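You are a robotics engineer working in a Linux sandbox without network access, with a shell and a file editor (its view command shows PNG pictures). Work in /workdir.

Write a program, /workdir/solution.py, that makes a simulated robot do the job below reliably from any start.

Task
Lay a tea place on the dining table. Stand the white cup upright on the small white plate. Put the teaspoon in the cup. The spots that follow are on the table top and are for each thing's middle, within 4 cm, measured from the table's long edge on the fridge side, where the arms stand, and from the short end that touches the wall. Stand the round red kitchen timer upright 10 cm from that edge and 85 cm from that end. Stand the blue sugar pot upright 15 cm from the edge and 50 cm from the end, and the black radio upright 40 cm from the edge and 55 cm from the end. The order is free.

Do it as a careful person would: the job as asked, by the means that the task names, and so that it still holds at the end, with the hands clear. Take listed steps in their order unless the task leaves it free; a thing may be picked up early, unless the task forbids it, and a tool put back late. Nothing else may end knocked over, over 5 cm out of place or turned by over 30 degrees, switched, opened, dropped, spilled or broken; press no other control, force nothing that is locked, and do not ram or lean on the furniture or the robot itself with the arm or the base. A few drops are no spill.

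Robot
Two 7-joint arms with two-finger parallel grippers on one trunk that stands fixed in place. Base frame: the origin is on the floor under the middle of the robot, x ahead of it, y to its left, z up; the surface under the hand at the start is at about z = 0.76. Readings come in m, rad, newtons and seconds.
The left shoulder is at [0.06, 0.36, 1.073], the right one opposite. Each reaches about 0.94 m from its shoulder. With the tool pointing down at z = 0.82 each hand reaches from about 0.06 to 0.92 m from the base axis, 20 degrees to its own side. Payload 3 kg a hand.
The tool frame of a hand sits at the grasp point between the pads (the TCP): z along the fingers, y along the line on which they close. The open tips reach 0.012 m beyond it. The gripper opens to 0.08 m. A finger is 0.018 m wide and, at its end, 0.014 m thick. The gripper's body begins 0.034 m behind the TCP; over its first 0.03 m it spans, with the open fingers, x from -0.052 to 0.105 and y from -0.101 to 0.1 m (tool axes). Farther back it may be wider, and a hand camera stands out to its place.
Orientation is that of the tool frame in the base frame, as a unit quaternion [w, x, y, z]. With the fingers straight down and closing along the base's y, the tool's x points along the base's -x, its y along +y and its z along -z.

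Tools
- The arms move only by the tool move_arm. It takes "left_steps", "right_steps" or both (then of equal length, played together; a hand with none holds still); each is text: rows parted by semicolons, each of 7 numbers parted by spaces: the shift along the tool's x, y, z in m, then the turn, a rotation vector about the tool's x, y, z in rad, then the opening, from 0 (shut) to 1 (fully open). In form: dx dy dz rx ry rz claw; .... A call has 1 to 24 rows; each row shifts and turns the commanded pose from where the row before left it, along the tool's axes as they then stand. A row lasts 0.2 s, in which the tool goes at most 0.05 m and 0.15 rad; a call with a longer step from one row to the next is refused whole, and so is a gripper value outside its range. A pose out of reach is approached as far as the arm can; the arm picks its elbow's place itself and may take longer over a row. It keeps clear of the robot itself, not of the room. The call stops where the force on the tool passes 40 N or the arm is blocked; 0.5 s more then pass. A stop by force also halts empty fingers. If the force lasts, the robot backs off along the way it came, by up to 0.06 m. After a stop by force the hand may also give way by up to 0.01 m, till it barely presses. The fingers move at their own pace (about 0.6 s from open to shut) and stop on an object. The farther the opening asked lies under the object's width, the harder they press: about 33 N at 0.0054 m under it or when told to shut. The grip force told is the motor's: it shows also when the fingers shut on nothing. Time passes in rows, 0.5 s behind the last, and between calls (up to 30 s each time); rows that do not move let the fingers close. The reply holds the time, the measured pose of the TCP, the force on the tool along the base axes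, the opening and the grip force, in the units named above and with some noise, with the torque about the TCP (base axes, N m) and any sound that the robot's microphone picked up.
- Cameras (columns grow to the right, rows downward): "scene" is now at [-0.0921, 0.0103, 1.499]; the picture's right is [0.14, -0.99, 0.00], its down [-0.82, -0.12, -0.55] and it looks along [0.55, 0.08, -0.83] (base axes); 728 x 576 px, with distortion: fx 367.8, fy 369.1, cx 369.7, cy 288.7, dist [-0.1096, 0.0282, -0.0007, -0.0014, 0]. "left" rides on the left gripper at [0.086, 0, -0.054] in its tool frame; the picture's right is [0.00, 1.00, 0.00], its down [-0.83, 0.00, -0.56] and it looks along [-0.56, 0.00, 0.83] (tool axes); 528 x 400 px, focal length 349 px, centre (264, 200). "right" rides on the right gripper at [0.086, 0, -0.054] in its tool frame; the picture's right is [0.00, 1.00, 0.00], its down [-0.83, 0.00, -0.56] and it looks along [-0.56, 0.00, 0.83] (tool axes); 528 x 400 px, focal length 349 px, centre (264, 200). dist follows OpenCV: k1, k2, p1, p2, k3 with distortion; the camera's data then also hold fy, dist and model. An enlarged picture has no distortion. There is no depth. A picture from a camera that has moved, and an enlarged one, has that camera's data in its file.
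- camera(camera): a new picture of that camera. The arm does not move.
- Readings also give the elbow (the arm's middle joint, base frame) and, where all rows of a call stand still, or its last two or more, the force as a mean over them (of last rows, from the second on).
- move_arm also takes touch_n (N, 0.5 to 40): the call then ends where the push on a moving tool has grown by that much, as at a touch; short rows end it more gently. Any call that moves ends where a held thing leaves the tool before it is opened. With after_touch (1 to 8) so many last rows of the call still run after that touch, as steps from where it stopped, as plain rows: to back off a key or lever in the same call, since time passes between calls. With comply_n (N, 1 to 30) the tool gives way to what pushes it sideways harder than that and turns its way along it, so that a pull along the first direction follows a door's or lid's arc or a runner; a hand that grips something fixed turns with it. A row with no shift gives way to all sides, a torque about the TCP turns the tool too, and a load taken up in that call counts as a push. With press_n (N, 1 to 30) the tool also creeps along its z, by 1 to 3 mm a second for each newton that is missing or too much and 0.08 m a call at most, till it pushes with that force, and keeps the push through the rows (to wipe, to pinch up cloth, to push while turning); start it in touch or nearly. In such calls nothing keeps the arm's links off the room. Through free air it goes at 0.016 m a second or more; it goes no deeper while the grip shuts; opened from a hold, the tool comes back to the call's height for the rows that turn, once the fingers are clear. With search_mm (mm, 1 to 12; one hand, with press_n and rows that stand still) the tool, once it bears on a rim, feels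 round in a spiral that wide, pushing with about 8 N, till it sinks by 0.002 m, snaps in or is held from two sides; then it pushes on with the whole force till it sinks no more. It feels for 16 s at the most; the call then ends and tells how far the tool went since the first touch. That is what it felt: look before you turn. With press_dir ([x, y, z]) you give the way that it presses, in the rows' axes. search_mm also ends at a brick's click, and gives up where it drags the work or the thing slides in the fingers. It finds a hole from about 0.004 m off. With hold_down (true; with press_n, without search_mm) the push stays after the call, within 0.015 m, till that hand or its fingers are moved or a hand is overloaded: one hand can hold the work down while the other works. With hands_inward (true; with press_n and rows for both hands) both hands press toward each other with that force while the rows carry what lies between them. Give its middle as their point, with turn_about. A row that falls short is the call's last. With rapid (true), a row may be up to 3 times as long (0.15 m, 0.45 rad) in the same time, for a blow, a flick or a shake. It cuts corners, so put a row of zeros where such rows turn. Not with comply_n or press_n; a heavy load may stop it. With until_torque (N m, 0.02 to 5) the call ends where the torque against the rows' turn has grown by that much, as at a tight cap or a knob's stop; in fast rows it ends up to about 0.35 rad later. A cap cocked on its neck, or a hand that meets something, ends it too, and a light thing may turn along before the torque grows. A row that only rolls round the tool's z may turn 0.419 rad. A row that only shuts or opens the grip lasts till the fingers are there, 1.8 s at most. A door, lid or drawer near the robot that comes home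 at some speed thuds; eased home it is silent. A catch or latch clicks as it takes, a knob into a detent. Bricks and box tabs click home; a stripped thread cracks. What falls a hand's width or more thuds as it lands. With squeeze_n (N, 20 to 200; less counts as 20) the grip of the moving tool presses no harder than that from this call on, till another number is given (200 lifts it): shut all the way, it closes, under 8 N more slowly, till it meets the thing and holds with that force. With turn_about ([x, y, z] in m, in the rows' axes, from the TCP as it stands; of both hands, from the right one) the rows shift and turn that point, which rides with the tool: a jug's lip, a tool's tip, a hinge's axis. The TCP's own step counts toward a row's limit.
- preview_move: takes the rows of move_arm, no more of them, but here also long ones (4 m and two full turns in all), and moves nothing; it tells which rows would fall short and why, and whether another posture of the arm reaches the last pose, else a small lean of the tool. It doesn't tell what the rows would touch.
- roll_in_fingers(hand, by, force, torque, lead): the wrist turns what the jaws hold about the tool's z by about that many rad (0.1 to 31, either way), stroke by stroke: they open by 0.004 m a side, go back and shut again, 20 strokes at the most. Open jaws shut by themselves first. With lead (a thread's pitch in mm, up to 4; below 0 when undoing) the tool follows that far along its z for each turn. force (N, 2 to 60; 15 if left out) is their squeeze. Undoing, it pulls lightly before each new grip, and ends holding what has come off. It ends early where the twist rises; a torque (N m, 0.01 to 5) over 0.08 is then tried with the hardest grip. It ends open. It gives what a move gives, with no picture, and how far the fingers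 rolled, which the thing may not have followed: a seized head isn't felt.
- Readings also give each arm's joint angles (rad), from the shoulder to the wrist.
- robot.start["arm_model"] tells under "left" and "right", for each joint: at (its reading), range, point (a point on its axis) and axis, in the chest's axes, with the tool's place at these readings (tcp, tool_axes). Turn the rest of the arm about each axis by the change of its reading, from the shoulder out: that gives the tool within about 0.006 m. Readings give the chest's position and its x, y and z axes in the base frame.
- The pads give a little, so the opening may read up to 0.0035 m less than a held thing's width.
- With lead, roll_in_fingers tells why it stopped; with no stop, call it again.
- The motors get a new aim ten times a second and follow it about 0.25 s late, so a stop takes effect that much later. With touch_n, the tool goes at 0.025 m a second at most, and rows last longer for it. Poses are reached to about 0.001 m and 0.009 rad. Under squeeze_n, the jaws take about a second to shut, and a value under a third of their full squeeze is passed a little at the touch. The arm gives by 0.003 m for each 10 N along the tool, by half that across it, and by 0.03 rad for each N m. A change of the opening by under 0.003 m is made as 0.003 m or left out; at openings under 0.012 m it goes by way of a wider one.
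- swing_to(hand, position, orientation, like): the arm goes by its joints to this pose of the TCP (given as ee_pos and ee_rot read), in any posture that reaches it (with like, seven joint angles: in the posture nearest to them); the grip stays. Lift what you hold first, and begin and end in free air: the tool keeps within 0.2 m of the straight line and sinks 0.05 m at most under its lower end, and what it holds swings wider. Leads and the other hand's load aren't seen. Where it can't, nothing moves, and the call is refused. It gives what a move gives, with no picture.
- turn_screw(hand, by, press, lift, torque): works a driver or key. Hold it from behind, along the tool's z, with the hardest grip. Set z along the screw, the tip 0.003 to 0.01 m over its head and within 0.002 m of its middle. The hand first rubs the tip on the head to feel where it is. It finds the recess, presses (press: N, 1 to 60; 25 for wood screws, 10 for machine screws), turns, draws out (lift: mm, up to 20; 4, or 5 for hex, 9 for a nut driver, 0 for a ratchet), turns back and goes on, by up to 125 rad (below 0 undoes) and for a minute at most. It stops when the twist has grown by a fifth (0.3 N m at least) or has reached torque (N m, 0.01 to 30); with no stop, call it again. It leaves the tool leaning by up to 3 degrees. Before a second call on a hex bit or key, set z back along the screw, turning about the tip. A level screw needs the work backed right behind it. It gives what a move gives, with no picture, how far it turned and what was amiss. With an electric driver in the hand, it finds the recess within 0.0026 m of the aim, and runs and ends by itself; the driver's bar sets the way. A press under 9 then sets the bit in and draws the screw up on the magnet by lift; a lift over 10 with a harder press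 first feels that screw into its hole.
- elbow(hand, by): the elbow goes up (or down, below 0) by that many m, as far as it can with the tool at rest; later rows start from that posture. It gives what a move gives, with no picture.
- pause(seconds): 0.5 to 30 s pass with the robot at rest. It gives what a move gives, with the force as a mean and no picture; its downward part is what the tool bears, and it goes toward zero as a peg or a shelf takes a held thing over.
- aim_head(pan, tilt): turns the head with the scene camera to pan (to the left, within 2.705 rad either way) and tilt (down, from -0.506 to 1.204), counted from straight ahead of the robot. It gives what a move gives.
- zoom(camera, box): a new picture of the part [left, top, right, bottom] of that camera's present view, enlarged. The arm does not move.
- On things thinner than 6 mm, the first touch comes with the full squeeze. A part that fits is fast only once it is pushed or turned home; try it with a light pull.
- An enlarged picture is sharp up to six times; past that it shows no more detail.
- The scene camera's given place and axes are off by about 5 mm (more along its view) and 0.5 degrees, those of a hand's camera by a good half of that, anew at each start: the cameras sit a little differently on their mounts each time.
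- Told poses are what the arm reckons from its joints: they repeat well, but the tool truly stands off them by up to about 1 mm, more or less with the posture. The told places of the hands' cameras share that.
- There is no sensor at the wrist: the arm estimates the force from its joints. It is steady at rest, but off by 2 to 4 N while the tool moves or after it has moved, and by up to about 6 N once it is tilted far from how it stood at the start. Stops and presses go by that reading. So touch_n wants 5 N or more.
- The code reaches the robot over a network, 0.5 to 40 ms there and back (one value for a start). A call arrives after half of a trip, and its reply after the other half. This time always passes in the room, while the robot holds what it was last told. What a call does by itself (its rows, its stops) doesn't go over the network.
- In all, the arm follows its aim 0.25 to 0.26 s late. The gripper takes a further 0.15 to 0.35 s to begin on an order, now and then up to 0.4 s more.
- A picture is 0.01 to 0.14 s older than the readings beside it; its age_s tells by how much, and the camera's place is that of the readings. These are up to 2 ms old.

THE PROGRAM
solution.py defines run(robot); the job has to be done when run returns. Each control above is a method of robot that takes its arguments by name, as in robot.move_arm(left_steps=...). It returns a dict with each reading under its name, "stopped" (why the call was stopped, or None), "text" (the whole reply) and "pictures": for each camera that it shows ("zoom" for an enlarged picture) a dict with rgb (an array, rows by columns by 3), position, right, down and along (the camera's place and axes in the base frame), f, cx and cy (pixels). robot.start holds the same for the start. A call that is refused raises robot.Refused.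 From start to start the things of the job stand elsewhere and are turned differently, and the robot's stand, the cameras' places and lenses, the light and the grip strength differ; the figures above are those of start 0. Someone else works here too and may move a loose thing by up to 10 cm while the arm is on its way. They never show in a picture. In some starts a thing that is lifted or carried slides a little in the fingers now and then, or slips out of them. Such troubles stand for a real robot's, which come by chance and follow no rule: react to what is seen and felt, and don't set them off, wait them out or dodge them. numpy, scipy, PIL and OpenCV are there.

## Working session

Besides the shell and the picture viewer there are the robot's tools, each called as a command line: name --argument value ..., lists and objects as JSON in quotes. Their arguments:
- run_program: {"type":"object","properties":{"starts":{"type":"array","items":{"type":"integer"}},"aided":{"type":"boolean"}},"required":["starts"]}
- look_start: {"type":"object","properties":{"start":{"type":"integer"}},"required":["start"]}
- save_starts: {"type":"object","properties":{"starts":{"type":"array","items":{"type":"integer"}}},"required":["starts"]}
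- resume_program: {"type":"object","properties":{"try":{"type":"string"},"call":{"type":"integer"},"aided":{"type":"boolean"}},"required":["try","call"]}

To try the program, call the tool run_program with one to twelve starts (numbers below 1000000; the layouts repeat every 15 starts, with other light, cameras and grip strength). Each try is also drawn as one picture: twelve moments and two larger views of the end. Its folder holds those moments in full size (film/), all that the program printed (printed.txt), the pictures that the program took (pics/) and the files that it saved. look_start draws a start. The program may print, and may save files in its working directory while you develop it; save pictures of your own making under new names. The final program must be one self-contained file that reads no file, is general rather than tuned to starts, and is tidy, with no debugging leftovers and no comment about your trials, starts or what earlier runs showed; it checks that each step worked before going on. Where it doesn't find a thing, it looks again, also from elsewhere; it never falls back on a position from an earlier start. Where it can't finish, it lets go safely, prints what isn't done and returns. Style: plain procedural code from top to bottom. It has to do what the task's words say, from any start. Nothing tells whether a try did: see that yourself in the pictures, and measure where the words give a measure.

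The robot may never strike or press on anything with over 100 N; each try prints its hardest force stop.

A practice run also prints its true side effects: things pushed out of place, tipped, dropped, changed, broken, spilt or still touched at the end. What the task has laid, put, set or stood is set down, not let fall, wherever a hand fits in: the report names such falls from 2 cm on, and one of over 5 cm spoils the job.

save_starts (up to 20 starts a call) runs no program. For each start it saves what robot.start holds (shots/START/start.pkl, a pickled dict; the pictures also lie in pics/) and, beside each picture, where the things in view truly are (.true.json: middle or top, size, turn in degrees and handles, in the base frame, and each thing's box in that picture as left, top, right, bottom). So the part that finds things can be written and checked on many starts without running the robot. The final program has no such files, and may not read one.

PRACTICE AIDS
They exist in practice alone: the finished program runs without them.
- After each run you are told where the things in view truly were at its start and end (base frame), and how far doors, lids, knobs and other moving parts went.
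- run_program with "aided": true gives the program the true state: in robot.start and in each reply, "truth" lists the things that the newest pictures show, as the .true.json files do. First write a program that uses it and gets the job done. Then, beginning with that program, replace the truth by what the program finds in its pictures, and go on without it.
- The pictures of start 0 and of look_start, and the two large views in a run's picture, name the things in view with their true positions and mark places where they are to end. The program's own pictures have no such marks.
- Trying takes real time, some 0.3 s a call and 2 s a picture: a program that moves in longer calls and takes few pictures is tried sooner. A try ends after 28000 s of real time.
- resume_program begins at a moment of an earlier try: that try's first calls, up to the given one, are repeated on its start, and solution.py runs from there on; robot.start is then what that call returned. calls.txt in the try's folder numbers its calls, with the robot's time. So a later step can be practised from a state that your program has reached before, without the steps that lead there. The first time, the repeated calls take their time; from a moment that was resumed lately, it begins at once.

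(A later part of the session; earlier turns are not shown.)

```bash
cd /workdir && cat src/a_head.py src/b_plan.py
```

```text
"""Lay a tea place: cup on the plate, spoon in the cup, timer, pot and radio on their spots.

Lengths are in metres, angles in radians, places in the robot's base frame.
A thing's place is (x, y, z of its foot, yaw). A tool pose is (x, y, z, yaw, roll, pitch):
with all angles zero the fingers point down and the hand camera is on the robot's side.
"""
import itertools

import cv2
import numpy as np
from scipy.optimize import least_squares
from scipy.spatial import ConvexHull
from scipy.spatial.transform import Rotation

TABLE_Z = 0.76
TABLE_SIZE = (0.75, 1.8)
UP = np.array([0.0, 0.0, 1.0])
SIDE = {"left": 1, "right": -1}
CAMERAS = ("scene", "left", "right")
PARK = {"left": (0.42, 0.38, 1.26, 0, 0, 0), "right": (0.40, -0.50, 1.26, 0, 0, 0)}
PARK_JOINTS = {"left": [-0.05, -0.6, 0, 2.16, 0, 1.58, -0.05], "right": [-0.39, -0.6, 0, 2.14, 0, 1.58, -0.39]}
CLEAR_Z = 1.16

# The jobs in order of preference, and the spots as (from the long edge, from the wall end).
JOBS = ("timer", "pot", "radio", "cup", "spoon")
SPOTS = {"timer": (0.10, 0.85), "pot": (0.15, 0.50), "radio": (0.40, 0.55)}

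# Each thing as upright rounded blocks: (shift along x, half length, half width, rounding, height).
BLOCKS = {
    "cup": [(0, 0, 0, 0.032, 0.070), (0.048, 0.016, 0, 0.007, 0.066)],
    "plate": [(0, 0, 0, 0.075, 0.024)],
    "spoon": [(-0.020, 0.045, 0, 0.006, 0.005), (0.048, 0.008, 0, 0.0145, 0.007)],
    "timer": [(0, 0, 0, 0.031, 0.062)],
    "pot": [(0, 0, 0, 0.068, 0.085)],
    "radio": [(0, 0.115, 0.028, 0.015, 0.160), (0, 0.093, 0, 0.006, 0.192), (0, 0.105, 0.050, 0.010, 0.070)],
    "file": [(0, 0.110, 0.040, 0, 0.310)],
    "stirrer": [(0.028, 0.028, 0, 0.028, 0.130)],
    "wall": [(0, 1.5, 0.05, 0, 1.5)],
}
RADIUS = {"cup": 0.06, "plate": 0.075, "spoon": 0.07, "timer": 0.031, "pot": 0.068, "radio": 0.13}
PLATE_FLOOR = 0.005
CUP_FLOOR = 0.007
SPOON_TIP = np.array([0.0705, 0, 0.004])
SPOON_LEAN = 0.40
HOVER = 0.09
LIFT = 0.025
NO_PLAN = {"cost": 10.0}

# Finger gap on the way to a thing, and the range that the gap reads once it is held.
OPEN_GAP = {"cup": 0.08, "timer": 0.08, "pot": 0.04, "radio": 0.04, "spoon": 0.03}
HELD_GAP = {"cup": (0.056, 0.068), "timer": (0.054, 0.066), "pot": (0.0008, 0.012),
            "radio": (0.005, 0.018), "spoon": (0.002, 0.015)}


# ---------------------------------------------------------------- geometry

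def wrap(angle):
    return (angle + np.pi) % (2 * np.pi) - np.pi


def unit(vectors):
    return vectors / np.maximum(np.linalg.norm(vectors, axis=-1, keepdims=True), 1e-9)


def heading(angle):
    return np.stack([np.cos(angle), np.sin(angle), 0 * angle], -1)


def turned(points, angle):
    """Points turned about the vertical."""
    points = np.asarray(points, float)
    return (points[..., :1] * heading(angle) + points[..., 1:2] * heading(angle + np.pi / 2)
            + points[..., 2:3] * UP)


def tool_axes(poses):
    """The tool's x, y and z as the columns of a matrix."""
    yaw, roll, pitch = (np.asarray(poses, float)[..., k, None] for k in (3, 4, 5))
    ahead, left = heading(yaw[..., 0]), heading(yaw[..., 0] + np.pi / 2)
    jaws, up = np.cos(roll) * left + np.sin(roll) * UP, np.cos(roll) * UP - np.sin(roll) * left
    return np.stack([np.sin(pitch) * up - np.cos(pitch) * ahead, jaws, -np.sin(pitch) * ahead - np.cos(pitch) * up], -1)


def shifted(poses, shift):
    poses = np.array(poses, float)
    poses[..., :3] += shift
    return poses


def backed_off(poses, distance):
    """Tool poses drawn back along the fingers."""
    return shifted(poses, -distance * tool_axes(poses)[..., 2])


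def with_tool(poses, points):
    """Points given in the tool frame, for each of the poses."""
    return poses[..., None, :3] + points @ np.swapaxes(tool_axes(poses), -1, -2)


def between(start, end, step, turn):
    """Poses from start (left out) to end, at most step and turn apart."""
    change = end - start
    count = max(np.linalg.norm(change[:3]) / step, np.abs(change[3:]).sum() / turn, 1)
    return np.linspace(start, end, int(np.ceil(count)) + 1)[1:]


def outside(a, b):
    """Signed distance from the corner a <= 0, b <= 0."""
    return np.sqrt(np.maximum(a, 0) ** 2 + np.maximum(b, 0) ** 2) + np.minimum(np.maximum(a, b), 0)


def distance_to(things, points):
    """Distance of each point from the nearest of the things."""
    xs, ys, zs = np.moveaxis(points, -1, 0).astype(np.float32, order="C")
    nearest = np.ones_like(xs)
    for name, place in things.items():
        x, y, z, cos, sin = np.float32([*place[:3], np.cos(place[3]), np.sin(place[3])])
        along, across = (xs - x) * cos + (ys - y) * sin, np.abs((ys - y) * cos - (xs - x) * sin)
        for shift, length, width, rounding, height in BLOCKS[name]:
            side = outside(np.abs(along - shift) - length, across - width) - rounding
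            nearest = np.minimum(nearest, outside(side, zs - z - height))
    return nearest


def footprint(name):
    """Points that cover a thing's underside, in its own frame."""
    points = []
    for shift, length, width, rounding, _ in BLOCKS[name]:
        xs = np.linspace(-length, length, int(length / 0.012) + 1 + (length > 0))
        core = [(shift + x, y, 0) for x in xs for y in {-width, width}]
        points += core
        for x, y, _ in core:
            count = 20 if not length else 8 if abs(x - shift) == length else 2
            points += list((x, y, 0) + rounding * heading(np.pi / 2 + np.arange(count) * 2 * np.pi / count))
    return np.array(points, float)


def without(things, *names):
    return {name: place for name, place in things.items() if name not in names}


def on_table(table, from_edge, from_end):
    """The point of the table top at these distances from its near edge and its wall end."""
    return table[:3] + turned(np.stack([from_edge, -np.asarray(from_end), 0 * np.asarray(from_end)], -1), table[3])


def table_measures(table, points):
    """The distances of points from the table's near edge and its wall end."""
    return turned(points[..., :3] - table[:3], -table[3])[..., :2] * (1, -1)


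# ---------------------------------------------------------------- the robot's own shape

def hand_balls(gap):
    """The hand as balls (x, y, z, radius) in the tool frame; the first four are the fingers."""
    balls = [(0, side * (gap / 2 + out), z, radius) for side in (-1, 1)
             for out, z, radius in ((0.007, 0.002, 0.011), (0.013, -0.020, 0.014))]
    for y in np.linspace(-0.094, 0.094, 11):
        balls += [(x, y, -0.040, 0.007) for x in (-0.016, 0.016)] + [(0, 0.8 * y, -0.080, 0.030)]
    balls += [(-0.044, y, z, 0.010) for y in (-0.015, 0.015) for z in (-0.046, -0.075)]
    balls += [(0.090, 0, -0.062, 0.022), (0.055, 0, -0.085, 0.012), (0, 0, -0.125, 0.050),
              (0.050, 0.030, -0.140, 0.035), (0.050, -0.030, -0.140, 0.035), (0, 0, -0.200, 0.058)]
    return np.array(balls)


def shoulder_of(hand):
    return np.array([0.06, 0.36 * SIDE[hand], 1.073])


def arm_shape(hand, poses):
    """For tool poses, with the elbow up: balls along the arm, and how awkward each pose is."""
    axes = tool_axes(poses)
    fingers = axes[..., 2]
    shoulder = shoulder_of(hand)
    flange = poses[..., :3] - 0.207 * fingers
    azimuth = np.arctan2(flange[..., 1] - shoulder[1], flange[..., 0] - shoulder[0])
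    sideways = heading(azimuth + np.pi / 2)
    outward = unit(np.cross(fingers, sideways))
    wrist = flange - 0.088 * outward
    span = np.linalg.norm(wrist - shoulder, axis=-1, keepdims=True)
    line = (wrist - shoulder) / span
    part = np.clip((span ** 2 + 0.327 ** 2 - 0.393 ** 2) / (2 * span), -0.327, 0.327)
    elbow = shoulder + part * line + np.sqrt(0.327 ** 2 - part ** 2) * unit(np.cross(line, sideways))
    centres = [wrist + share * (elbow - wrist) for share in (0, 0.15, 0.3, 0.5, 0.75, 1)]
    centres += [wrist + share * (elbow - wrist) - 0.075 * SIDE[hand] * sideways for share in (0, 0.2)]

    bend = np.arcsin(np.clip((unit(wrist - elbow) * outward).sum(-1), -1, 1)) - 0.2
    lean = np.abs((fingers * sideways).sum(-1)) / (np.abs(bend) + 0.25)
    twist = SIDE[hand] * (poses[..., 3] - azimuth)
    span = span[..., 0]
    possible = (span > 0.235) & (span < 0.708) & (bend > -0.42) & (twist > -3.5) & (twist < 1.93)
    strain = (lean + 2 * np.maximum(-bend, 0) + 12 * np.maximum(span - 0.67, 0)
              + 0.08 * np.abs(twist) + 1.5 * np.maximum(np.abs(twist + 0.79) - 2.3, 0))
    return np.stack(centres, -2), np.where(possible, strain, np.inf)


def in_twist_range(hand, poses):
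    """The same poses with the whole turns of yaw that the last joint can make."""
    poses = np.array(poses, float)
    middle = np.arctan2(poses[..., 1] - 0.36 * SIDE[hand], poses[..., 0] - 0.06) - 0.79 * SIDE[hand]
    poses[..., 3] = middle + wrap(poses[..., 3] - middle)
    return poses


def clearance(hand, poses, gap, things, load=None):
    """For each tool pose: the least room around hand, arm and load, and the arm's strain."""
    balls = hand_balls(gap)
    centres = with_tool(poses, balls[:, :3])
    arm, strain = arm_shape(hand, poses)
    room = np.minimum((distance_to(things, centres) - balls[:, 3]).min(-1),
                      (distance_to(things, arm) - 0.065).min(-1))
    room = np.minimum(room, 2 * (centres[..., 4:, 2] - balls[4:, 3] - TABLE_Z).min(-1))
    if load is not None:
        room = np.minimum(room, distance_to(things, with_tool(poses, load)).min(-1))
    return room, strain


# ---------------------------------------------------------------- planning

def grips(name):
    """Ways to hold a thing: tool poses in its own frame, and the cost of each."""
    options = []
    circle = np.arange(24) * np.pi / 12
    if name == "cup":
        options = [((0, 0, 0.048 + 0.03 * abs(pitch), yaw, 0, pitch), 1.5 * abs(pitch) + abs(np.sin(yaw)) * 0.3)
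                   for yaw in circle if abs(np.cos(yaw)) > 0.6 for pitch in (0, -0.3, 0.3)]
    elif name == "timer":
        options = [((0, 0, 0.032 + 0.028 * abs(pitch), yaw, 0, pitch), 3 * abs(pitch))
                   for yaw in circle for pitch in (0, -0.25, 0.25, -0.5)]
    elif name == "pot":
        options = [((*(0.065 * heading(yaw + side * np.pi / 2))[:2], 0.064 + 0.03 * abs(pitch), yaw, 0, pitch),
                    2 * abs(pitch)) for yaw in circle for side in (-1, 1) for pitch in (0, -0.25, 0.25)]
    elif name == "radio":
        options = [((0, 0, 0.186 + 0.004 * abs(roll), yaw, roll, pitch), 1.2 * abs(roll) + 2 * abs(pitch))
                   for yaw in (0, np.pi) for roll in np.arange(-3, 4) * 0.15 for pitch in np.arange(-3, 4) * 0.15]
    elif name == "spoon":
        for yaw, pitch in [(np.pi, 0.6), (np.pi, 0.5), (np.pi, 0.35), (np.pi, 0.2), (0, -0.2), (0, 0)]:
            height = 0.012 * np.cos(pitch) + 0.009 * abs(np.sin(pitch))
            options += [((x, 0, height, yaw, 0, pitch), 0.6 - abs(pitch) + 10 * abs(x + 0.04))
                        for x in (-0.03, -0.04, -0.055)]
    poses, costs = np.array([pose for pose, _ in options]), np.array([cost for _, cost in options])
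    balls = hand_balls(OPEN_GAP[name])[4:]
    room = (distance_to({name: (0, 0, 0, 0)}, with_tool(poses, balls[:, :3])) - balls[:, 3]).min(-1)
    return poses[room > 0.002], costs[room > 0.002]


def holding(place, grip):
    """The tool pose that holds a thing at this place with this grip."""
    pose = np.broadcast_to(grip, np.broadcast_shapes(place.shape[:-1], grip.shape[:-1]) + (6,)).copy()
    pose[..., :3] = place[..., :3] + turned(grip[..., :3], place[..., 3])
    pose[..., 3] += place[..., 3]
    return pose


def in_hand(grip, points):
    """Points of a thing's own frame in the frame of the tool that holds it."""
    return (points - grip[:3]) @ tool_axes(grip)


def tipped_into_cup(place, grip, lean):
    """The tool pose that stands the spoon's tip on the cup's floor, the handle leaning along the place's yaw."""
    pose = np.zeros(grip.shape)
    pose[..., 3] = place[..., 3] + grip[..., 3] + np.pi
    pose[..., 5] = grip[..., 5] + np.cos(grip[..., 3]) * (np.pi / 2 - lean)
    to_tip = np.einsum("...ij,...kj,...k->...i", tool_axes(pose), tool_axes(grip), SPOON_TIP - grip[..., :3])
    return shifted(pose, place[..., :3] + CUP_FLOOR * UP - 0.009 * heading(place[..., 3]) - to_tip)


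def letting_go(name, place, grip, in_cup):
    return tipped_into_cup(place, grip, SPOON_LEAN) if in_cup else holding(place, grip)


def cost_of(plan):
    return plan["cost"]


def crowding(room):
    return np.where(room > 0.006, 1500 * np.maximum(0.04 - room, 0) ** 2, np.inf)


def endings(hand, things, name, targets, picks, grips_, costs):
    """The best ways to finish these grips at one of the targets (None: in the cup), as plans."""
    in_cup = targets is None
    others = without(things, name)
    options = np.array([(*target[:3], things[name][3] + turn, target[3]) for turn in np.arange(24) * np.pi / 12
                        for target in targets or [(*things["cup"][:3], 0)]])
    places, place_costs = options[:, :4], options[:, 4]
    beside = without(others, "plate") if not in_cup and places[0, 2] > TABLE_Z else others
    if not in_cup:
        outline = places[:, None, :3] + turned(footprint(name), places[:, None, 3])
        place_costs = place_costs + crowding(distance_to(beside, outline).min(-1))
    which, where = np.nonzero(np.isfinite(costs[:, None] + place_costs))
    if not len(which):
        return []
    puts = in_twist_range(hand, letting_go(name, places[where], grips_[which], in_cup))
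    totals = (costs[which] + place_costs[where] + 0.15 * np.abs(puts[:, 3] - picks[which, 3])
              + np.maximum(arm_shape(hand, puts)[1], arm_shape(hand, shifted(puts, 0.06 * UP))[1]))
    order = np.argsort(totals)[:np.isfinite(totals).sum()]
    found = []
    for batch in np.split(order, np.arange(200, len(order), 200)):
        if not len(batch) or len(found) >= 8 and totals[batch[0]] > found[0]["cost"]:
            break
        room = np.minimum(*(clearance(hand, backed_off(puts[batch], back), OPEN_GAP[name], beside)[0]
                            for back in (0, 0.05)))
        found += [{"name": name, "hand": hand, "in cup": in_cup, "cost": cost, "grip": grips_[which[k]],
                   "pick": picks[which[k]], "put": puts[k], "place": places[where[k]]}
                  for k, cost in zip(batch, totals[batch] + crowding(room)) if np.isfinite(cost)]
        found = sorted(found, key=cost_of)[:8]
    return found


def plans(things, name, targets):
    """Ways to bring a thing to one of the targets, the best first."""
    all_grips, grip_costs = grips(name)
    found = []
    for hand in SIDE:
        picks = in_twist_range(hand, holding(things[name], all_grips))
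        rooms, strains = zip(*(clearance(hand, backed_off(picks, back), OPEN_GAP[name], without(things, name))
                               for back in (0, HOVER)))
        costs = grip_costs + crowding(np.minimum(*rooms)) + np.maximum(*strains)
        found += endings(hand, things, name, targets, picks, all_grips, costs)
    return sorted(found, key=cost_of)


def clear_ways(world, hand, ways, gap, things, load):
    """Those of the ways (first, middle and last pose) that keep their distance; coarse samples are tried first."""
    ends = ways[:, ::2]
    end_room = np.minimum(clearance(hand, ends, gap, things, load)[0], 0.018)
    alive = np.nonzero((end_room > 0.002).all(-1))[0]
    for count in (1, 2, 4, 8, 16):
        shares = ((np.arange(count) + 0.5) / count * 2 - 1)[:, None]
        first, via, last = (ways[alive, None, k] for k in range(3))
        poses = via + np.abs(shares) * (np.where(shares < 0, first, last) - via)
        room, strain = clearance(hand, poses, gap, things, load)
        gone = np.linalg.norm(poses[:, :, None, :3] - ends[alive, None, :, :3], axis=-1)
        good = np.isfinite(strain) & (room >= np.minimum((end_room[alive, None] + 0.15 * gone).min(-1), 0.02) - 0.002)
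        if load is not None:
            points = with_tool(poses, load)
            inward = table_measures(world["table"], points.mean(-2))[..., 0]
            least = table_measures(world["table"], with_tool(ends[0], load).mean(-2))[..., 0].min()
            good &= (points[..., 2].min(-1) > TABLE_Z + 0.012) & (inward > min(0.07, least - 0.005))
        alive = alive[good.all(-1)]
        if not len(alive):
            break
    return ways[alive]


def route(world, hand, start, end, gap, things, load=None, least_rise=0.0, most_rise=0.35):
    """Waypoints from start to end: up, across (round what is in the way) and down, as low as is clear."""
    asides = np.array([(dx, dy, 0) for dx, dy in itertools.product(np.arange(-4, 5) * 0.06, repeat=2)])
    for rise in [rise for rise in (0, 0.02, 0.045, 0.075, 0.11, 0.15, 0.2, 0.27, 0.35) if rise <= most_rise]:
        first, last = shifted(start, least_rise * UP), shifted(end, least_rise * UP)
        floor = min(first[2], last[2]) + rise
        first[2], last[2] = max(first[2], floor), max(last[2], floor)
        vias = shifted(np.tile((first + last) / 2, (len(asides), 1)), asides)
        lengths = np.linalg.norm((vias - first)[:, :3], axis=1) + np.linalg.norm((vias - last)[:, :3], axis=1)
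        order = np.argsort(lengths + 0.2 * np.linalg.norm(asides, axis=1))
        order = order[lengths[order] < lengths.min() + 0.3]
        for batch in np.split(order, (1, 12)):
            ways = np.stack(np.broadcast_arrays(first, vias[batch], last), 1)
            for way in clear_ways(world, hand, ways, gap, things, load):
                return [first, last, end] if batch[0] == order[0] else [*way, end]
    return None


def carry_way(world, things, plan, start, most_rise=0.35):
    """Waypoints that lift the held thing and bring it above where it is let go."""
    name, hand = plan["name"], plan["hand"]
    others, load = without(things, name), in_hand(plan["grip"], footprint(name))
    if plan["in cup"]:
        over = shifted(plan["put"], 0.09 * UP)
        return route(world, hand, shifted(start, LIFT * UP), over, 0.01, others, load, 0, most_rise)
    way = route(world, hand, start, plan["put"], OPEN_GAP[name], others, load, LIFT, most_rise)
    return way and way[:-1]


def best_plan(world, things, name, targets):
    """The cheapest plan with clear ways to the thing and on to its place; a high carry counts against it."""
    best = NO_PLAN
    for plan in plans(things, name, targets):
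        if plan["cost"] > best["cost"] - 0.1:
            break
        if any(plan["hand"] == hand and np.abs(plan["pick"] - pick).max() < 0.01 for hand, pick in world["failed"]):
            continue
        plan["carry"] = carry_way(world, things, plan, plan["pick"], (best["cost"] - plan["cost"] - 0.1) / 15)
        plan["approach"] = plan["carry"] and route(world, plan["hand"], np.array(PARK[plan["hand"]], float),
                                                   backed_off(plan["pick"], HOVER), OPEN_GAP[name], things)
        if plan["approach"]:
            plan["cost"] += 15 * (plan["carry"][0][2] - plan["pick"][2] - LIFT)
            best = plan
    return best


def goal_targets(world, things, name):
    """Where a thing is to end, as (x, y, z, cost); None for the spoon, which goes into the cup."""
    if name == "spoon":
        return None
    if name == "cup":
        return [(*things["plate"][:2], TABLE_Z + PLATE_FLOOR, 0)]
    spot = on_table(world["table"], *SPOTS[name])
    return [(*spot, 0)] + [(*(spot + 0.02 * heading(k * np.pi / 3)), 1.0) for k in range(6)]


def is_done(world, things, name):
    if name == "spoon":
        return "stirrer" in things
    if name not in things or name == "cup" and "plate" not in things:
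        return False
    miss = np.linalg.norm(things[name][:2] - goal_targets(world, things, name)[0][:2])
    return miss < (0.012 if name == "cup" else 0.03)


def open_jobs(world, things):
    return tuple(name for name in JOBS if not is_done(world, things, name))


def free_targets(world, things, name):
    """Spots to set a thing down at for a while, as (x, y, z, cost): roomy, on its way and off the others' spots."""
    grid = np.meshgrid(np.arange(0.12, 0.56, 0.05), np.arange(0.25, 1.25, 0.05))
    spots = on_table(world["table"], grid[0].ravel(), grid[1].ravel())
    here = things[name][:3]
    goal = on_table(world["table"], *SPOTS[name]) if name in SPOTS else things.get("plate", here)[:3]
    room = distance_to(without(things, name), spots) - min(RADIUS[name], 0.06)
    costs = 3 * (np.linalg.norm(spots - here, axis=1) + np.linalg.norm(spots - goal, axis=1) - np.linalg.norm(goal - here))
    for other in without(SPOTS, name):
        apart = np.linalg.norm(spots - on_table(world["table"], *SPOTS[other]), axis=1)
        costs += 1.5 * (apart < RADIUS[name] + RADIUS[other] + 0.03)
    chosen = []
    for index in np.argsort(costs + 8 * np.maximum(0.06 - room, 0)):
        if room[index] > 0.015 and all(np.linalg.norm(spots[index] - other[:3]) > 0.07 for other in chosen + [here]):
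            chosen.append((*spots[index], costs[index]))
    return chosen[:24]


def after(things, plan):
    return {**without(things, plan["name"]), "stirrer" if plan["in cup"] else plan["name"]: plan["place"]}


def job_plan(world, things, name):
    """The best plan that does a job in one move."""
    needed = {"cup": ("cup", "plate")}.get(name, (name,))
    if any(thing not in things for thing in needed) or name == "spoon" and not is_done(world, things, "cup"):
        return NO_PLAN
    return best_plan(world, things, name, goal_targets(world, things, name))


def gain(order):
    return round(sum(NO_PLAN["cost"] - cost_of(plan) for plan in order), 1)


def best_order(world, things, known):
    """The plans for the open jobs in their cheapest order; jobs that no order allows are left out."""
    jobs = open_jobs(world, things)
    if jobs not in known:
        firsts = [plan for plan in (job_plan(world, things, name) for name in jobs) if plan is not NO_PLAN]
        known[jobs] = max([[plan] + best_order(world, after(things, plan), known) for plan in firsts] + [[]], key=gain)
    return known[jobs]


def helping_plans(world, things, name, limit):
    """Moves that make a job easier than the limit: of a thing in its way, or of the thing itself part way."""
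    fixed = (name, "cup") if name == "spoon" or "stirrer" in things else (name,)
    movable = [other for other in JOBS if other in things and other not in fixed]
    groups = (group for size in (1, 2) for group in itertools.combinations(movable, size))
    blockers = next((group for group in groups if cost_of(job_plan(world, without(things, *group), name)) < limit - 1), ())
    found = []
    for mover in blockers + (name,):
        rest = [other for other in blockers if mover not in (other, name)]
        for target in free_targets(world, things, mover):
            plan = best_plan(world, things, mover, [target])
            if 1 + cost_of(plan) < limit:
                total = 1 + cost_of(plan) + len(rest) + cost_of(job_plan(world, without(after(things, plan), *rest), name))
                found += [(total, plan)] * int(total < limit)
    return [plan for _, plan in sorted(found, key=lambda option: option[0])[:4]]


def next_plan(world, things):
    """The move to make now: the first of the best order, or one that helps a job which is hard in any order."""
    order = best_order(world, things, {})
    best, most = (order or [NO_PLAN])[0], gain(order)
    for name in open_jobs(world, things):
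        cost = next((cost_of(plan) for plan in order if plan["name"] == name), NO_PLAN["cost"])
        if cost > 3 and (name != "spoon" or is_done(world, things, "cup")):
            for plan in helping_plans(world, things, name, cost):
                gained = gain(best_order(world, after(things, plan), {})) - cost_of(plan) - 1
                if gained > most or best is NO_PLAN:
                    best, most = plan, gained
    return best
```

```bash
cd /workdir && cat src/c_move.py src/d_view.py src/e_model.py src/f_find.py
```

```text
# ---------------------------------------------------------------- moving

def tool_pose(world, hand):
    w, x, y, z = world["reading"][hand + "_ee_rot"]
    yaw, roll, pitch = Rotation.from_quat([x, y, z, w]).as_euler("ZXY")
    return in_twist_range(hand, [*world["reading"][hand + "_ee_pos"], yaw, roll, wrap(pitch - np.pi)])


def finger_gap(world, hand):
    return world["reading"][hand + "_finger_gap"]


def rows_text(poses, gap):
    """The rows that lead from each pose to the next."""
    axes = tool_axes(poses)
    shifts = np.einsum("nji,nj->ni", axes[:-1], np.diff(poses[:, :3], axis=0))
    turns = Rotation.from_matrix(np.swapaxes(axes[:-1], 1, 2) @ axes[1:]).as_rotvec()
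    return ";".join(" ".join(f"{value:.5f}" for value in (*shift, *turn, gap / 0.08))
                    for shift, turn in zip(shifts, turns))


def move(world, hand, waypoints, step=0.04, **options):
    """Goes through the waypoints; False if the arm was stopped or ended somewhere else."""
    poses = [tool_pose(world, hand)]
    for waypoint in waypoints:
        if np.abs(waypoint - poses[-1]).max() > 2e-4:
            poses += [poses[-1]] * (len(poses) > 1) + list(between(poses[-1], waypoint, step, 0.13))
    for first in range(1, len(poses), 22):
        here, batch = tool_pose(world, hand), poses[first:first + 22]
        rows = rows_text(np.array([here, *between(here, batch[0], 0.048, 0.145), *batch[1:]]), world["gap"][hand])
        world["reading"] = world["robot"].move_arm(**{hand + "_steps": rows}, **options)
        miss = tool_pose(world, hand) - batch[-1]
        if world["reading"]["stopped"] or np.linalg.norm(miss[:3]) > 0.02 or np.abs(miss[3:]).sum() > 0.12:
            return False
    return True


def set_gap(world, hand, gap):
    world["gap"][hand] = gap
    world["reading"] = world["robot"].move_arm(**{hand + "_steps": f"0 0 0 0 0 0 {gap / 0.08:.4f}"})


def arm_can_follow(world, hand, waypoints):
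    poses = [tool_pose(world, hand)]
    for waypoint in waypoints:
        poses += list(between(poses[-1], waypoint, 1.0, 1.0))
    reply = world["robot"].preview_move(**{hand + "_steps": rows_text(np.array(poses[:25]), 0.08)})
    return hand + " hand would fall short" not in reply


def raise_elbow(world, hand):
    """Brings the elbow back to the top, where the plans take it to be."""
    top = arm_shape(hand, tool_pose(world, hand))[0][5]
    if np.linalg.norm(world["reading"][hand + "_elbow"] - top) > 0.05:
        b=world["reading"][hand + "_elbow"];t=world['reading']['clock']
        world["reading"] = world["robot"].elbow(hand=hand, by=0.15)
        print('   ELBOW',top,b,world["reading"][hand + "_elbow"],world['reading']['clock']-t,world["reading"][hand + "_joint angles"])


def travel(world, things, hand, end):
    """Takes an empty hand to a pose by a clear way."""
    way = route(world, hand, tool_pose(world, hand), end, max(finger_gap(world, hand), world["gap"][hand]), things)
    return way is not None and move(world, hand, way)


def park(world, things, hand):
    """Takes a hand up and out of the scene camera's view, with the arm in its usual posture."""
    here = tool_pose(world, hand)
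    if np.abs(here - PARK[hand]).max() < 0.03:
        return True
    if here[2] < CLEAR_Z - 0.01:
        shoulder = shoulder_of(hand)[:2]
        reach = np.clip(np.linalg.norm(here[:2] - shoulder), 0.45, 0.65)
        above = np.array([*(shoulder + reach * unit(here[:2] - shoulder)), CLEAR_Z, here[3], 0, 0])
        if not travel(world, things, hand, above):
            print('PARK fallback')
            move(world, hand, [shifted(tool_pose(world, hand), 0.04 * UP), above], touch_n=12)
        if tool_pose(world, hand)[2] < CLEAR_Z - 0.03:
            return False
    world["reading"] = world["robot"].swing_to(hand=hand, position=list(PARK[hand][:3]), orientation=[0, 0, 1, 0],
                                               like=PARK_JOINTS[hand])
    return not world["reading"]["stopped"]


# ---------------------------------------------------------------- pictures

def corrected(view, error):
    """The view with its camera shifted and turned, along its own axes, by the error of its mount."""
    return {**view, "position": view["position"] + error[:3] @ view["axes"],
            "axes": Rotation.from_rotvec(error[3:]).as_matrix() @ view["axes"]}


def as_view(world, camera, picture):
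    """A picture with its camera's data, and the robot's parts that may hide things in it."""
    parts = []
    for hand in SIDE:
        pose, balls = tool_pose(world, hand), hand_balls(finger_gap(world, hand))
        parts.append(np.c_[with_tool(pose, balls[:, :3]), balls[:, 3]][:4 if hand == camera else None])
        if hand != camera:
            wrist, elbow = arm_shape(hand, pose)[0][0], world["reading"][hand + "_elbow"]
            arm = np.vstack([np.linspace(wrist, elbow, 7), np.linspace(elbow, shoulder_of(hand), 6)])
            parts.append(np.c_[arm, np.full(len(arm), 0.075)])
    view = {"camera": camera, "rgb": np.asarray(picture["rgb"]), "position": np.array(picture["position"]),
            "axes": np.array([picture["right"], picture["down"], picture["along"]]), "f": picture["f"],
            "centre": np.array([picture["cx"], picture["cy"]]), "robot": np.vstack(parts), "cues": {}}
    return corrected(view, world["mount errors"][camera])


def project(view, points):
    """Pixels of points in the base frame; those behind the camera land far outside the picture."""
    local = (points - view["position"]) @ view["axes"].T
    return view["f"] * local[..., :2] / np.maximum(local[..., 2:], 1e-3) + view["centre"]


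def table_points(view, pixels):
    """Where the rays through these pixels meet the table's plane."""
    rays = np.c_[(pixels - view["centre"]) / view["f"], np.ones(len(pixels))] @ view["axes"]
    return view["position"] + rays * (TABLE_Z - view["position"][2]) / rays[:, 2:]


def hand_view(world, hand):
    return as_view(world, hand, world["robot"].camera(camera=hand)["pictures"][hand])


def scene_view(world, points):
    """The part of the scene camera's view that holds these points, enlarged."""
    size = np.array(world["scene"]["rgb"].shape[1::-1])
    pixels = project(world["scene"], points)
    half = size * np.clip((np.ptp(pixels, axis=0) / size).max(), 1 / 6, 1) / 2
    middle = np.clip((pixels.min(0) + pixels.max(0)) / 2, half, size - half)
    box = [int(value) for value in (*(middle - half), *(middle + half))]
    return as_view(world, "scene", world["robot"].zoom(camera="scene", box=box)["pictures"]["zoom"])


def table_texture(view, grid):
    """The picture laid onto a grid in the table's plane, without its slow changes of brightness."""
    pixels = project(view, grid).astype(np.float32)
    grey = np.log(cv2.GaussianBlur(view["rgb"].astype(np.float32), (0, 0), 0.7).min(-1) + 20)
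    flat = cv2.remap(grey, pixels, None, cv2.INTER_LINEAR)
    seen = cv2.erode((flat > 2.99).astype(np.uint8), np.ones((37, 37), np.uint8), borderValue=0)
    return flat - cv2.GaussianBlur(flat, (0, 0), 4), seen


def shared_spots(first, second):
    """Grid positions (column, row) of the same marks in two table textures."""
    half, reach = 16, 20
    overlap = cv2.copyMakeBorder((first[1] & second[1])[40:-40, 40:-40], 40, 40, 40, 40, cv2.BORDER_CONSTANT)
    corners = cv2.goodFeaturesToTrack(first[0], 120, 0.01, 16, mask=overlap, blockSize=9)
    pairs = []
    for x, y in [] if corners is None else corners[:, 0].astype(int):
        patch, area = (texture[y - size:y + size + 1, x - size:x + size + 1]
                       for texture, size in ((first[0], half), (second[0], half + reach)))
        likeness = cv2.matchTemplate(area, patch, cv2.TM_CCOEFF_NORMED)
        _, best, _, (u, v) = cv2.minMaxLoc(likeness)
        if best > 0.65 and 0 < u < 2 * reach and 0 < v < 2 * reach:
            fine = [(a - c) / (2 * (a - 2 * best + c) - 1e-9)
                    for a, _, c in (likeness[v, u - 1:u + 2], likeness[v - 1:v + 2, u])]
            pairs.append([(x, y), (x + u - reach + fine[0], y + v - reach + fine[1])])
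    return np.reshape(pairs, (-1, 2, 2))


def mount_errors(views):
    """How each camera sits on its mount, from the table's pattern as the overlapping views show it."""
    step, corner = 0.00125, np.array([0.2, -0.65, TABLE_Z])
    textures = [table_texture(view, corner + step * np.dstack([*np.meshgrid(np.arange(750), np.arange(1150)),
                                                               np.zeros((1150, 750))])) for view in views]
    matches = []
    for i, j in itertools.combinations(range(len(views)), 2):
        if views[j]["camera"] != "scene":
            spots = corner + step * np.pad(shared_spots(textures[i], textures[j]), ((0, 0), (0, 0), (0, 1)))
            matches.append([(views[k], project(views[k], spots[:, side])) for side, k in enumerate((i, j))])
    spreads = np.array([[0.005, 0.005, 0.008, 0.009, 0.009, 0.009]] + [[0.003, 0.003, 0.004, 0.005, 0.005, 0.005]] * 2)

    def errors(values):
        return dict(zip(CAMERAS, values.reshape(3, 6) * spreads))

    def misfits(values, scale):
        gaps = np.vstack([np.subtract(*(table_points(corrected(view, errors(values)[view["camera"]]), pixels)
                                        for view, pixels in pair))[:, :2] for pair in matches]) / scale
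        sizes = np.linalg.norm(gaps, axis=1, keepdims=True) + 1e-9
        return np.r_[(gaps * np.sqrt(np.log1p(sizes ** 2)) / sizes).ravel(), values]

    values = np.zeros(18)
    for scale in (0.006, 0.002, 0.0007):
        values = least_squares(misfits, values, args=(scale,), max_nfev=25).x
    STAT[:]=[np.linalg.norm(misfits(values,0.0007)[:-18].reshape(-1,2),axis=1)]
    return errors(values)
STAT=[]


# ---------------------------------------------------------------- what things look like
# A model holds probes in the thing's own frame. An edge probe is a point, its stretch of the edge and the normals
# of the two faces that meet there: it shows where just one of them faces the camera. A colour probe is a point
# and the normal of its face.

def circle(radius, height, count=48):
    return radius * heading(np.arange(count + 1) * 2 * np.pi / count) + height * UP


def edge_probes(starts, ends, first_normals, second_normals):
    probes = []
    for start, end, first, second in zip(*np.broadcast_arrays(starts, ends, first_normals, second_normals)):
        count = int(np.linalg.norm(end - start) / 0.004) + 1
        probes += [(start + (k + 0.5) / count * (end - start), (end - start) / count, first, second) for k in range(count)]
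    return np.array(probes)


def crease(points, normals=UP):
    """A line that shows from the side to which the normals point."""
    points = np.array(points, float)
    return edge_probes(points[:-1], points[1:], np.broadcast_to(normals, points.shape)[1:], np.zeros(3))


def outline(points):
    """The outline of the convex body round these points."""
    hull = ConvexHull(points)
    face, corner = np.nonzero(hull.neighbors > np.arange(len(hull.simplices))[:, None])
    starts, ends = (hull.points[hull.simplices[face, (corner + k) % 3]] for k in (1, 2))
    first, second = hull.equations[face, :3], hull.equations[hull.neighbors[face, corner], :3]
    bent = (first * second).sum(-1) < 0.9999
    return edge_probes(starts[bent], ends[bent], first[bent], second[bent])


def round_outline(*profile):
    return outline(np.vstack([circle(radius, height)[1:] for radius, height in profile]))


def rounded_box(middle, half_sizes, radius):
    ball = np.vstack([circle(np.cos(rise), np.sin(rise), 16)[1:] for rise in np.linspace(-1.5, 1.5, 9)])
    return outline(middle + np.sign(ball + 1e-9) * (np.array(half_sizes) - radius) + radius * ball)


def patch(points, normals=UP):
    return np.stack(np.broadcast_arrays(np.array(points, float), normals), 1)


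def box_patches(middle, half_sizes, inset):
    """Colour probes on the four sides of a box."""
    grid = np.array([point for point in itertools.product((-1, -0.5, 0, 0.5, 1), repeat=3)
                     if (abs(point[0]) == 1) != (abs(point[1]) == 1) and abs(point[2]) < 1])
    normals = np.trunc(grid)
    return patch(middle + grid * (np.array(half_sizes) - inset) + inset * normals, normals)


def make_models():
    out = circle(1, 0, 16)
    bowl = circle(1, 0, 24)[:23] * (0.0225, 0.0145, 0) + (0.048, 0, 0.0065)
    bowl = np.roll(bowl, 11, axis=0)
    spoon = [(-0.0705, 0.006, 0.003), (0.026, 0.0035, 0.004), (0.026, -0.0035, 0.004), (-0.0705, -0.006, 0.003)]
    spoon = np.vstack([crease(spoon[:2]), crease(spoon[2:] + spoon[:1]),
                       crease(circle(1, 0, 24) * (0.0225, 0.0145, 0) + (0.048, 0, 0.0065))])
    loop = [(0.036 + 0.030 * np.sin(angle), 0, 0.038 + 0.022 * np.cos(angle)) for angle in np.linspace(0.1, 2.4, 12)]
    lines = [np.linspace((0, -0.03, 0), (0, -1.2, 0), 60), np.linspace((0.03, 0, 0), (0.65, 0, 0), 40)]
    inward = (np.array([1, 0, 0]), np.array([0, -1, 0]))
    return {
        "cup": {"edge": np.vstack([round_outline((0.030, 0), (0.032, 0.004), (0.032, 0.070)), crease(circle(0.028, 0.070))]),
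                "white": patch(circle(0.030, 0.070, 24))},
        "handle": {"white": patch(loop)},
        "plate": {"edge": np.vstack([crease(circle(0.075, 0.023)), crease(circle(0.070, 0.023)), crease(circle(0.065, 0.022))]),
                  "white": patch(circle(0.055, 0.018, 24)), "green": patch(circle(0.0675, 0.0225, 32))},
        "timer": {"edge": np.vstack([round_outline((0.031, 0.002), (0.031, 0.054), (0.027, 0.060), (0.02, 0.062)),
                                     crease(circle(0.031, 0.034), circle(1, 0)), crease(circle(0.031, 0.046), circle(1, 0))]),
                  "red": patch(np.vstack([circle(0.008, 0.062, 6), circle(0.022, 0.061, 12)]))},
        "pot": {"edge": np.vstack([round_outline((0.062, 0), (0.067, 0.008), (0.067, 0.085)), crease(circle(0.064, 0.085))]),
                "blue": np.vstack([patch(circle(0.055, 0.08, 16)), patch(circle(0.067, 0.03, 16), out)])},
        "radio": {"edge": np.vstack([rounded_box((0, 0, 0.0845), (0.13, 0.043, 0.0725), 0.018),
                                     rounded_box((0, 0, 0.186), (0.085, 0.0061, 0.0061), 0.006)]),
                  "dark": box_patches((0, 0, 0.0845), (0.13, 0.043, 0.0725), 0.01)},
        "spoon": {"edge": spoon},
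        "file": {"edge": rounded_box((0, 0, 0.155), (0.11, 0.04, 0.155), 0.006),
                 "red": box_patches((0, 0, 0.08), (0.11, 0.04, 0.08), 0)},
        "table": {"edge": np.vstack([crease(line[[0, -1]]) for line in lines]),
                  "wood": patch(np.vstack([line - 0.006 * way for line, way in zip(lines, inward)])),
                  "dark": patch(np.vstack([line + 0.008 * way for line, way in zip(lines, inward)]))},
    }


MODELS = make_models()


def own_axes(place):
    """A thing's axes as rows; a fifth value of its place tips its x downward."""
    tip = place[4] if len(place) > 4 else 0
    return turned([(np.cos(tip), 0, -np.sin(tip)), (0, 1, 0), (np.sin(tip), 0, np.cos(tip))], place[3])


def showing(view, name, place, cue, things):
    """The probes of a thing that face the camera and that no other thing hides, in the base frame."""
    probes, axes = MODELS[name][cue], own_axes(place)
    sight = (view["position"] - place[:3]) @ axes.T - probes[:, 0]
    facing = np.einsum("nki,ni->nk", probes[:, -2:], sight) > 0
    chosen = np.nonzero(facing[:, 0] != facing[:, 1] if cue == "edge" else facing[:, 1])[0]
    if cue == "edge":
        along = np.cumsum(np.linalg.norm(np.cross(probes[chosen, 1], unit(sight[chosen])), axis=1))
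        spacing = max(0.003, along.max(initial=0) / 120)
        chosen = chosen[np.diff(along // spacing, prepend=0) > 0]
    points, stretches = place[:3] + probes[chosen, 0] @ axes, probes[chosen, 1] @ axes
    rays = points[:, None] + np.linspace(0.01, 0.45, 23)[:, None] * (view["position"] - points)[:, None]
    free = (distance_to(things, rays) > 0).all(-1)
    return points[free], stretches[free]


# ---------------------------------------------------------------- finding things

def ramp(values, low, high):
    return np.clip((values - low) / (high - low), 0, 1)


def colour_map(rgb, cue):
    """How well each pixel fits a colour, from 0 to 1."""
    red, green, blue = np.moveaxis(rgb + 8, -1, 0)
    if cue == "red":
        return ramp(1 - green / red, 0.45, 0.6) * ramp(blue / green, 0.55, 0.75)
    if cue == "blue":
        return ramp(1 - red / blue, 0.12, 0.25) * ramp(blue, 90, 130)
    if cue == "green":
        return ramp(green / np.maximum(red, blue), 0.95, 1.1)
    if cue == "white":
        return ramp(green, 90, 150) * ramp(red / blue, 0.7, 0.85) * ramp(blue / red, 0.45, 0.6)
    if cue == "wood":
        return ramp(1 - blue / red, 0.25, 0.45)
    return ramp(red, 130, 80)


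def edge_map(rgb):
    """The direction of edges, as (cos, sin) of twice the gradient's angle, large where they stand out."""
    smooth = cv2.GaussianBlur(np.log(rgb + 25), (0, 0), 0.6)
    dx, dy = (cv2.Sobel(smooth, cv2.CV_32F, *order) / 8 for order in ((1, 0), (0, 1)))
    xx, yy, xy = (cv2.GaussianBlur((a * b).mean(-1), (0, 0), 0.6) for a, b in ((dx, dx), (dy, dy), (dx, dy)))
    field = np.dstack([xx - yy, 2 * xy])
    around = cv2.GaussianBlur(xx + yy, (0, 0), 3) + EPS ** 2
    return field / (np.linalg.norm(field, axis=-1) + KAPPA * around)[..., None]
EPS=0.012;KAPPA=1.0


def cue_map(view, cue, shrink):
    """A cue over the shrunken picture in two channels; the third is 1 where the robot is not in the way."""
    if (cue, shrink) not in view["cues"]:
        rgb = cv2.resize(view["rgb"].astype(np.float32), None, fx=1 / shrink, fy=1 / shrink, interpolation=cv2.INTER_AREA)
        free = np.ones(rgb.shape[:2], np.float32)
        for ball in view["robot"]:
            depth = (ball[:3] - view["position"]) @ view["axes"][2]
            if depth > 1.5 * ball[3]:
                middle = np.round(project(view, ball[:3]) / shrink).astype(int)
                cv2.circle(free, tuple(middle.tolist()), int(view["f"] * ball[3] / depth / shrink), 0, -1)
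        values = edge_map(rgb) if cue == "edge" else np.dstack([colour_map(rgb, cue), 0 * free])
        view["cues"][cue, shrink] = np.dstack([values * free[..., None], free]).astype(np.float32)
    return view["cues"][cue, shrink]


def evidence(view, name, cue, place, shifts, step, things):
    """For each shift of a place: the sum of a cue over the thing's probes, and how many of them are in sight."""
    points, stretches = showing(view, name, place, cue, things)
    local = ((points - view["position"]) @ view["axes"].T).astype(np.float32)
    ahead = local[:, 2] > 0.03
    if not ahead.any():
        return np.zeros((2, len(shifts)))
    local, points, stretches = local[ahead], points[ahead], stretches[ahead]
    shrink = 2 ** int(np.clip(np.round(np.log2(0.4 * step * view["f"] / np.median(local[:, 2]))), 0, 4))
    moved = local.T[:, None] + (view["axes"] @ shifts.T).astype(np.float32)[..., None]
    columns, rows = (moved[k] / np.maximum(moved[2], 0.01) * np.float32(view["f"] / shrink)
                     + np.float32((view["centre"][k] + 0.5) / shrink - 0.5) for k in (0, 1))
    samples = cv2.remap(cue_map(view, cue, shrink), columns, rows, cv2.INTER_LINEAR)
    weights = np.zeros((len(points), 3, 2), np.float32)
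    weights[:, 0, 0] = weights[:, 2, 1] = 1
    if cue == "edge":
        du, dv = unit(project(view, points + 0.01 * stretches) - project(view, points)).T
        weights[:, :2, 0] = np.c_[dv * dv - du * du, -2 * du * dv]
    return (samples.reshape(len(shifts), -1) @ weights.reshape(-1, 2)).T


def fit_scores(views, name, place, shifts, step, things):
    """How well the views show a thing at each shift of a place: its edges, weighed by its colours."""
    means = {}
    for cue in MODELS[name]:
        total, count = sum(evidence(view, name, cue, place, shifts, step, things) for view in views)
        means[cue] = total / (count + 15) if cue == "edge" else (total + 0.7) / (count + 1)
    return means.pop("edge", 1.0) * np.prod([0.2 + 0.8 * mean for mean in means.values()], axis=0)


def grid_of(step, *counts):
    """Points a step apart, so many to either side of zero along x, y and z."""
    return step * np.array(list(itertools.product(*(range(-count, count + 1) for count in counts))), float)


def best_fit(views, name, places, shifts, step, things):
    """The best score among all shifts of these places, and the place that has it."""
    scores = np.array([fit_scores(views, name, place, shifts, step, things) for place in places])
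    which, where = np.unravel_index(scores.argmax(), scores.shape)
    return scores[which, where], shifted(places[which], shifts[where])


def refined(views, name, place, things, steps=(0.006, 0.003, 0.0015, 0.0006), heights=0):
    """The best fit near a place, found in ever finer steps: its score and its place."""
    for step in steps:
        turns = np.arange(-2, 3) * step / TURN_ARM[name] if name in TURN_ARM else [0]
        places = [place + turn * (np.arange(len(place)) == 3) for turn in turns]
        score, place = best_fit(views, name, places, grid_of(step, 3, 3, heights), step, things)
    return score, place
TURN_ARM = {"spoon": 0.06, "radio": 0.11, "file": 0.11, "table": 0.6}
```

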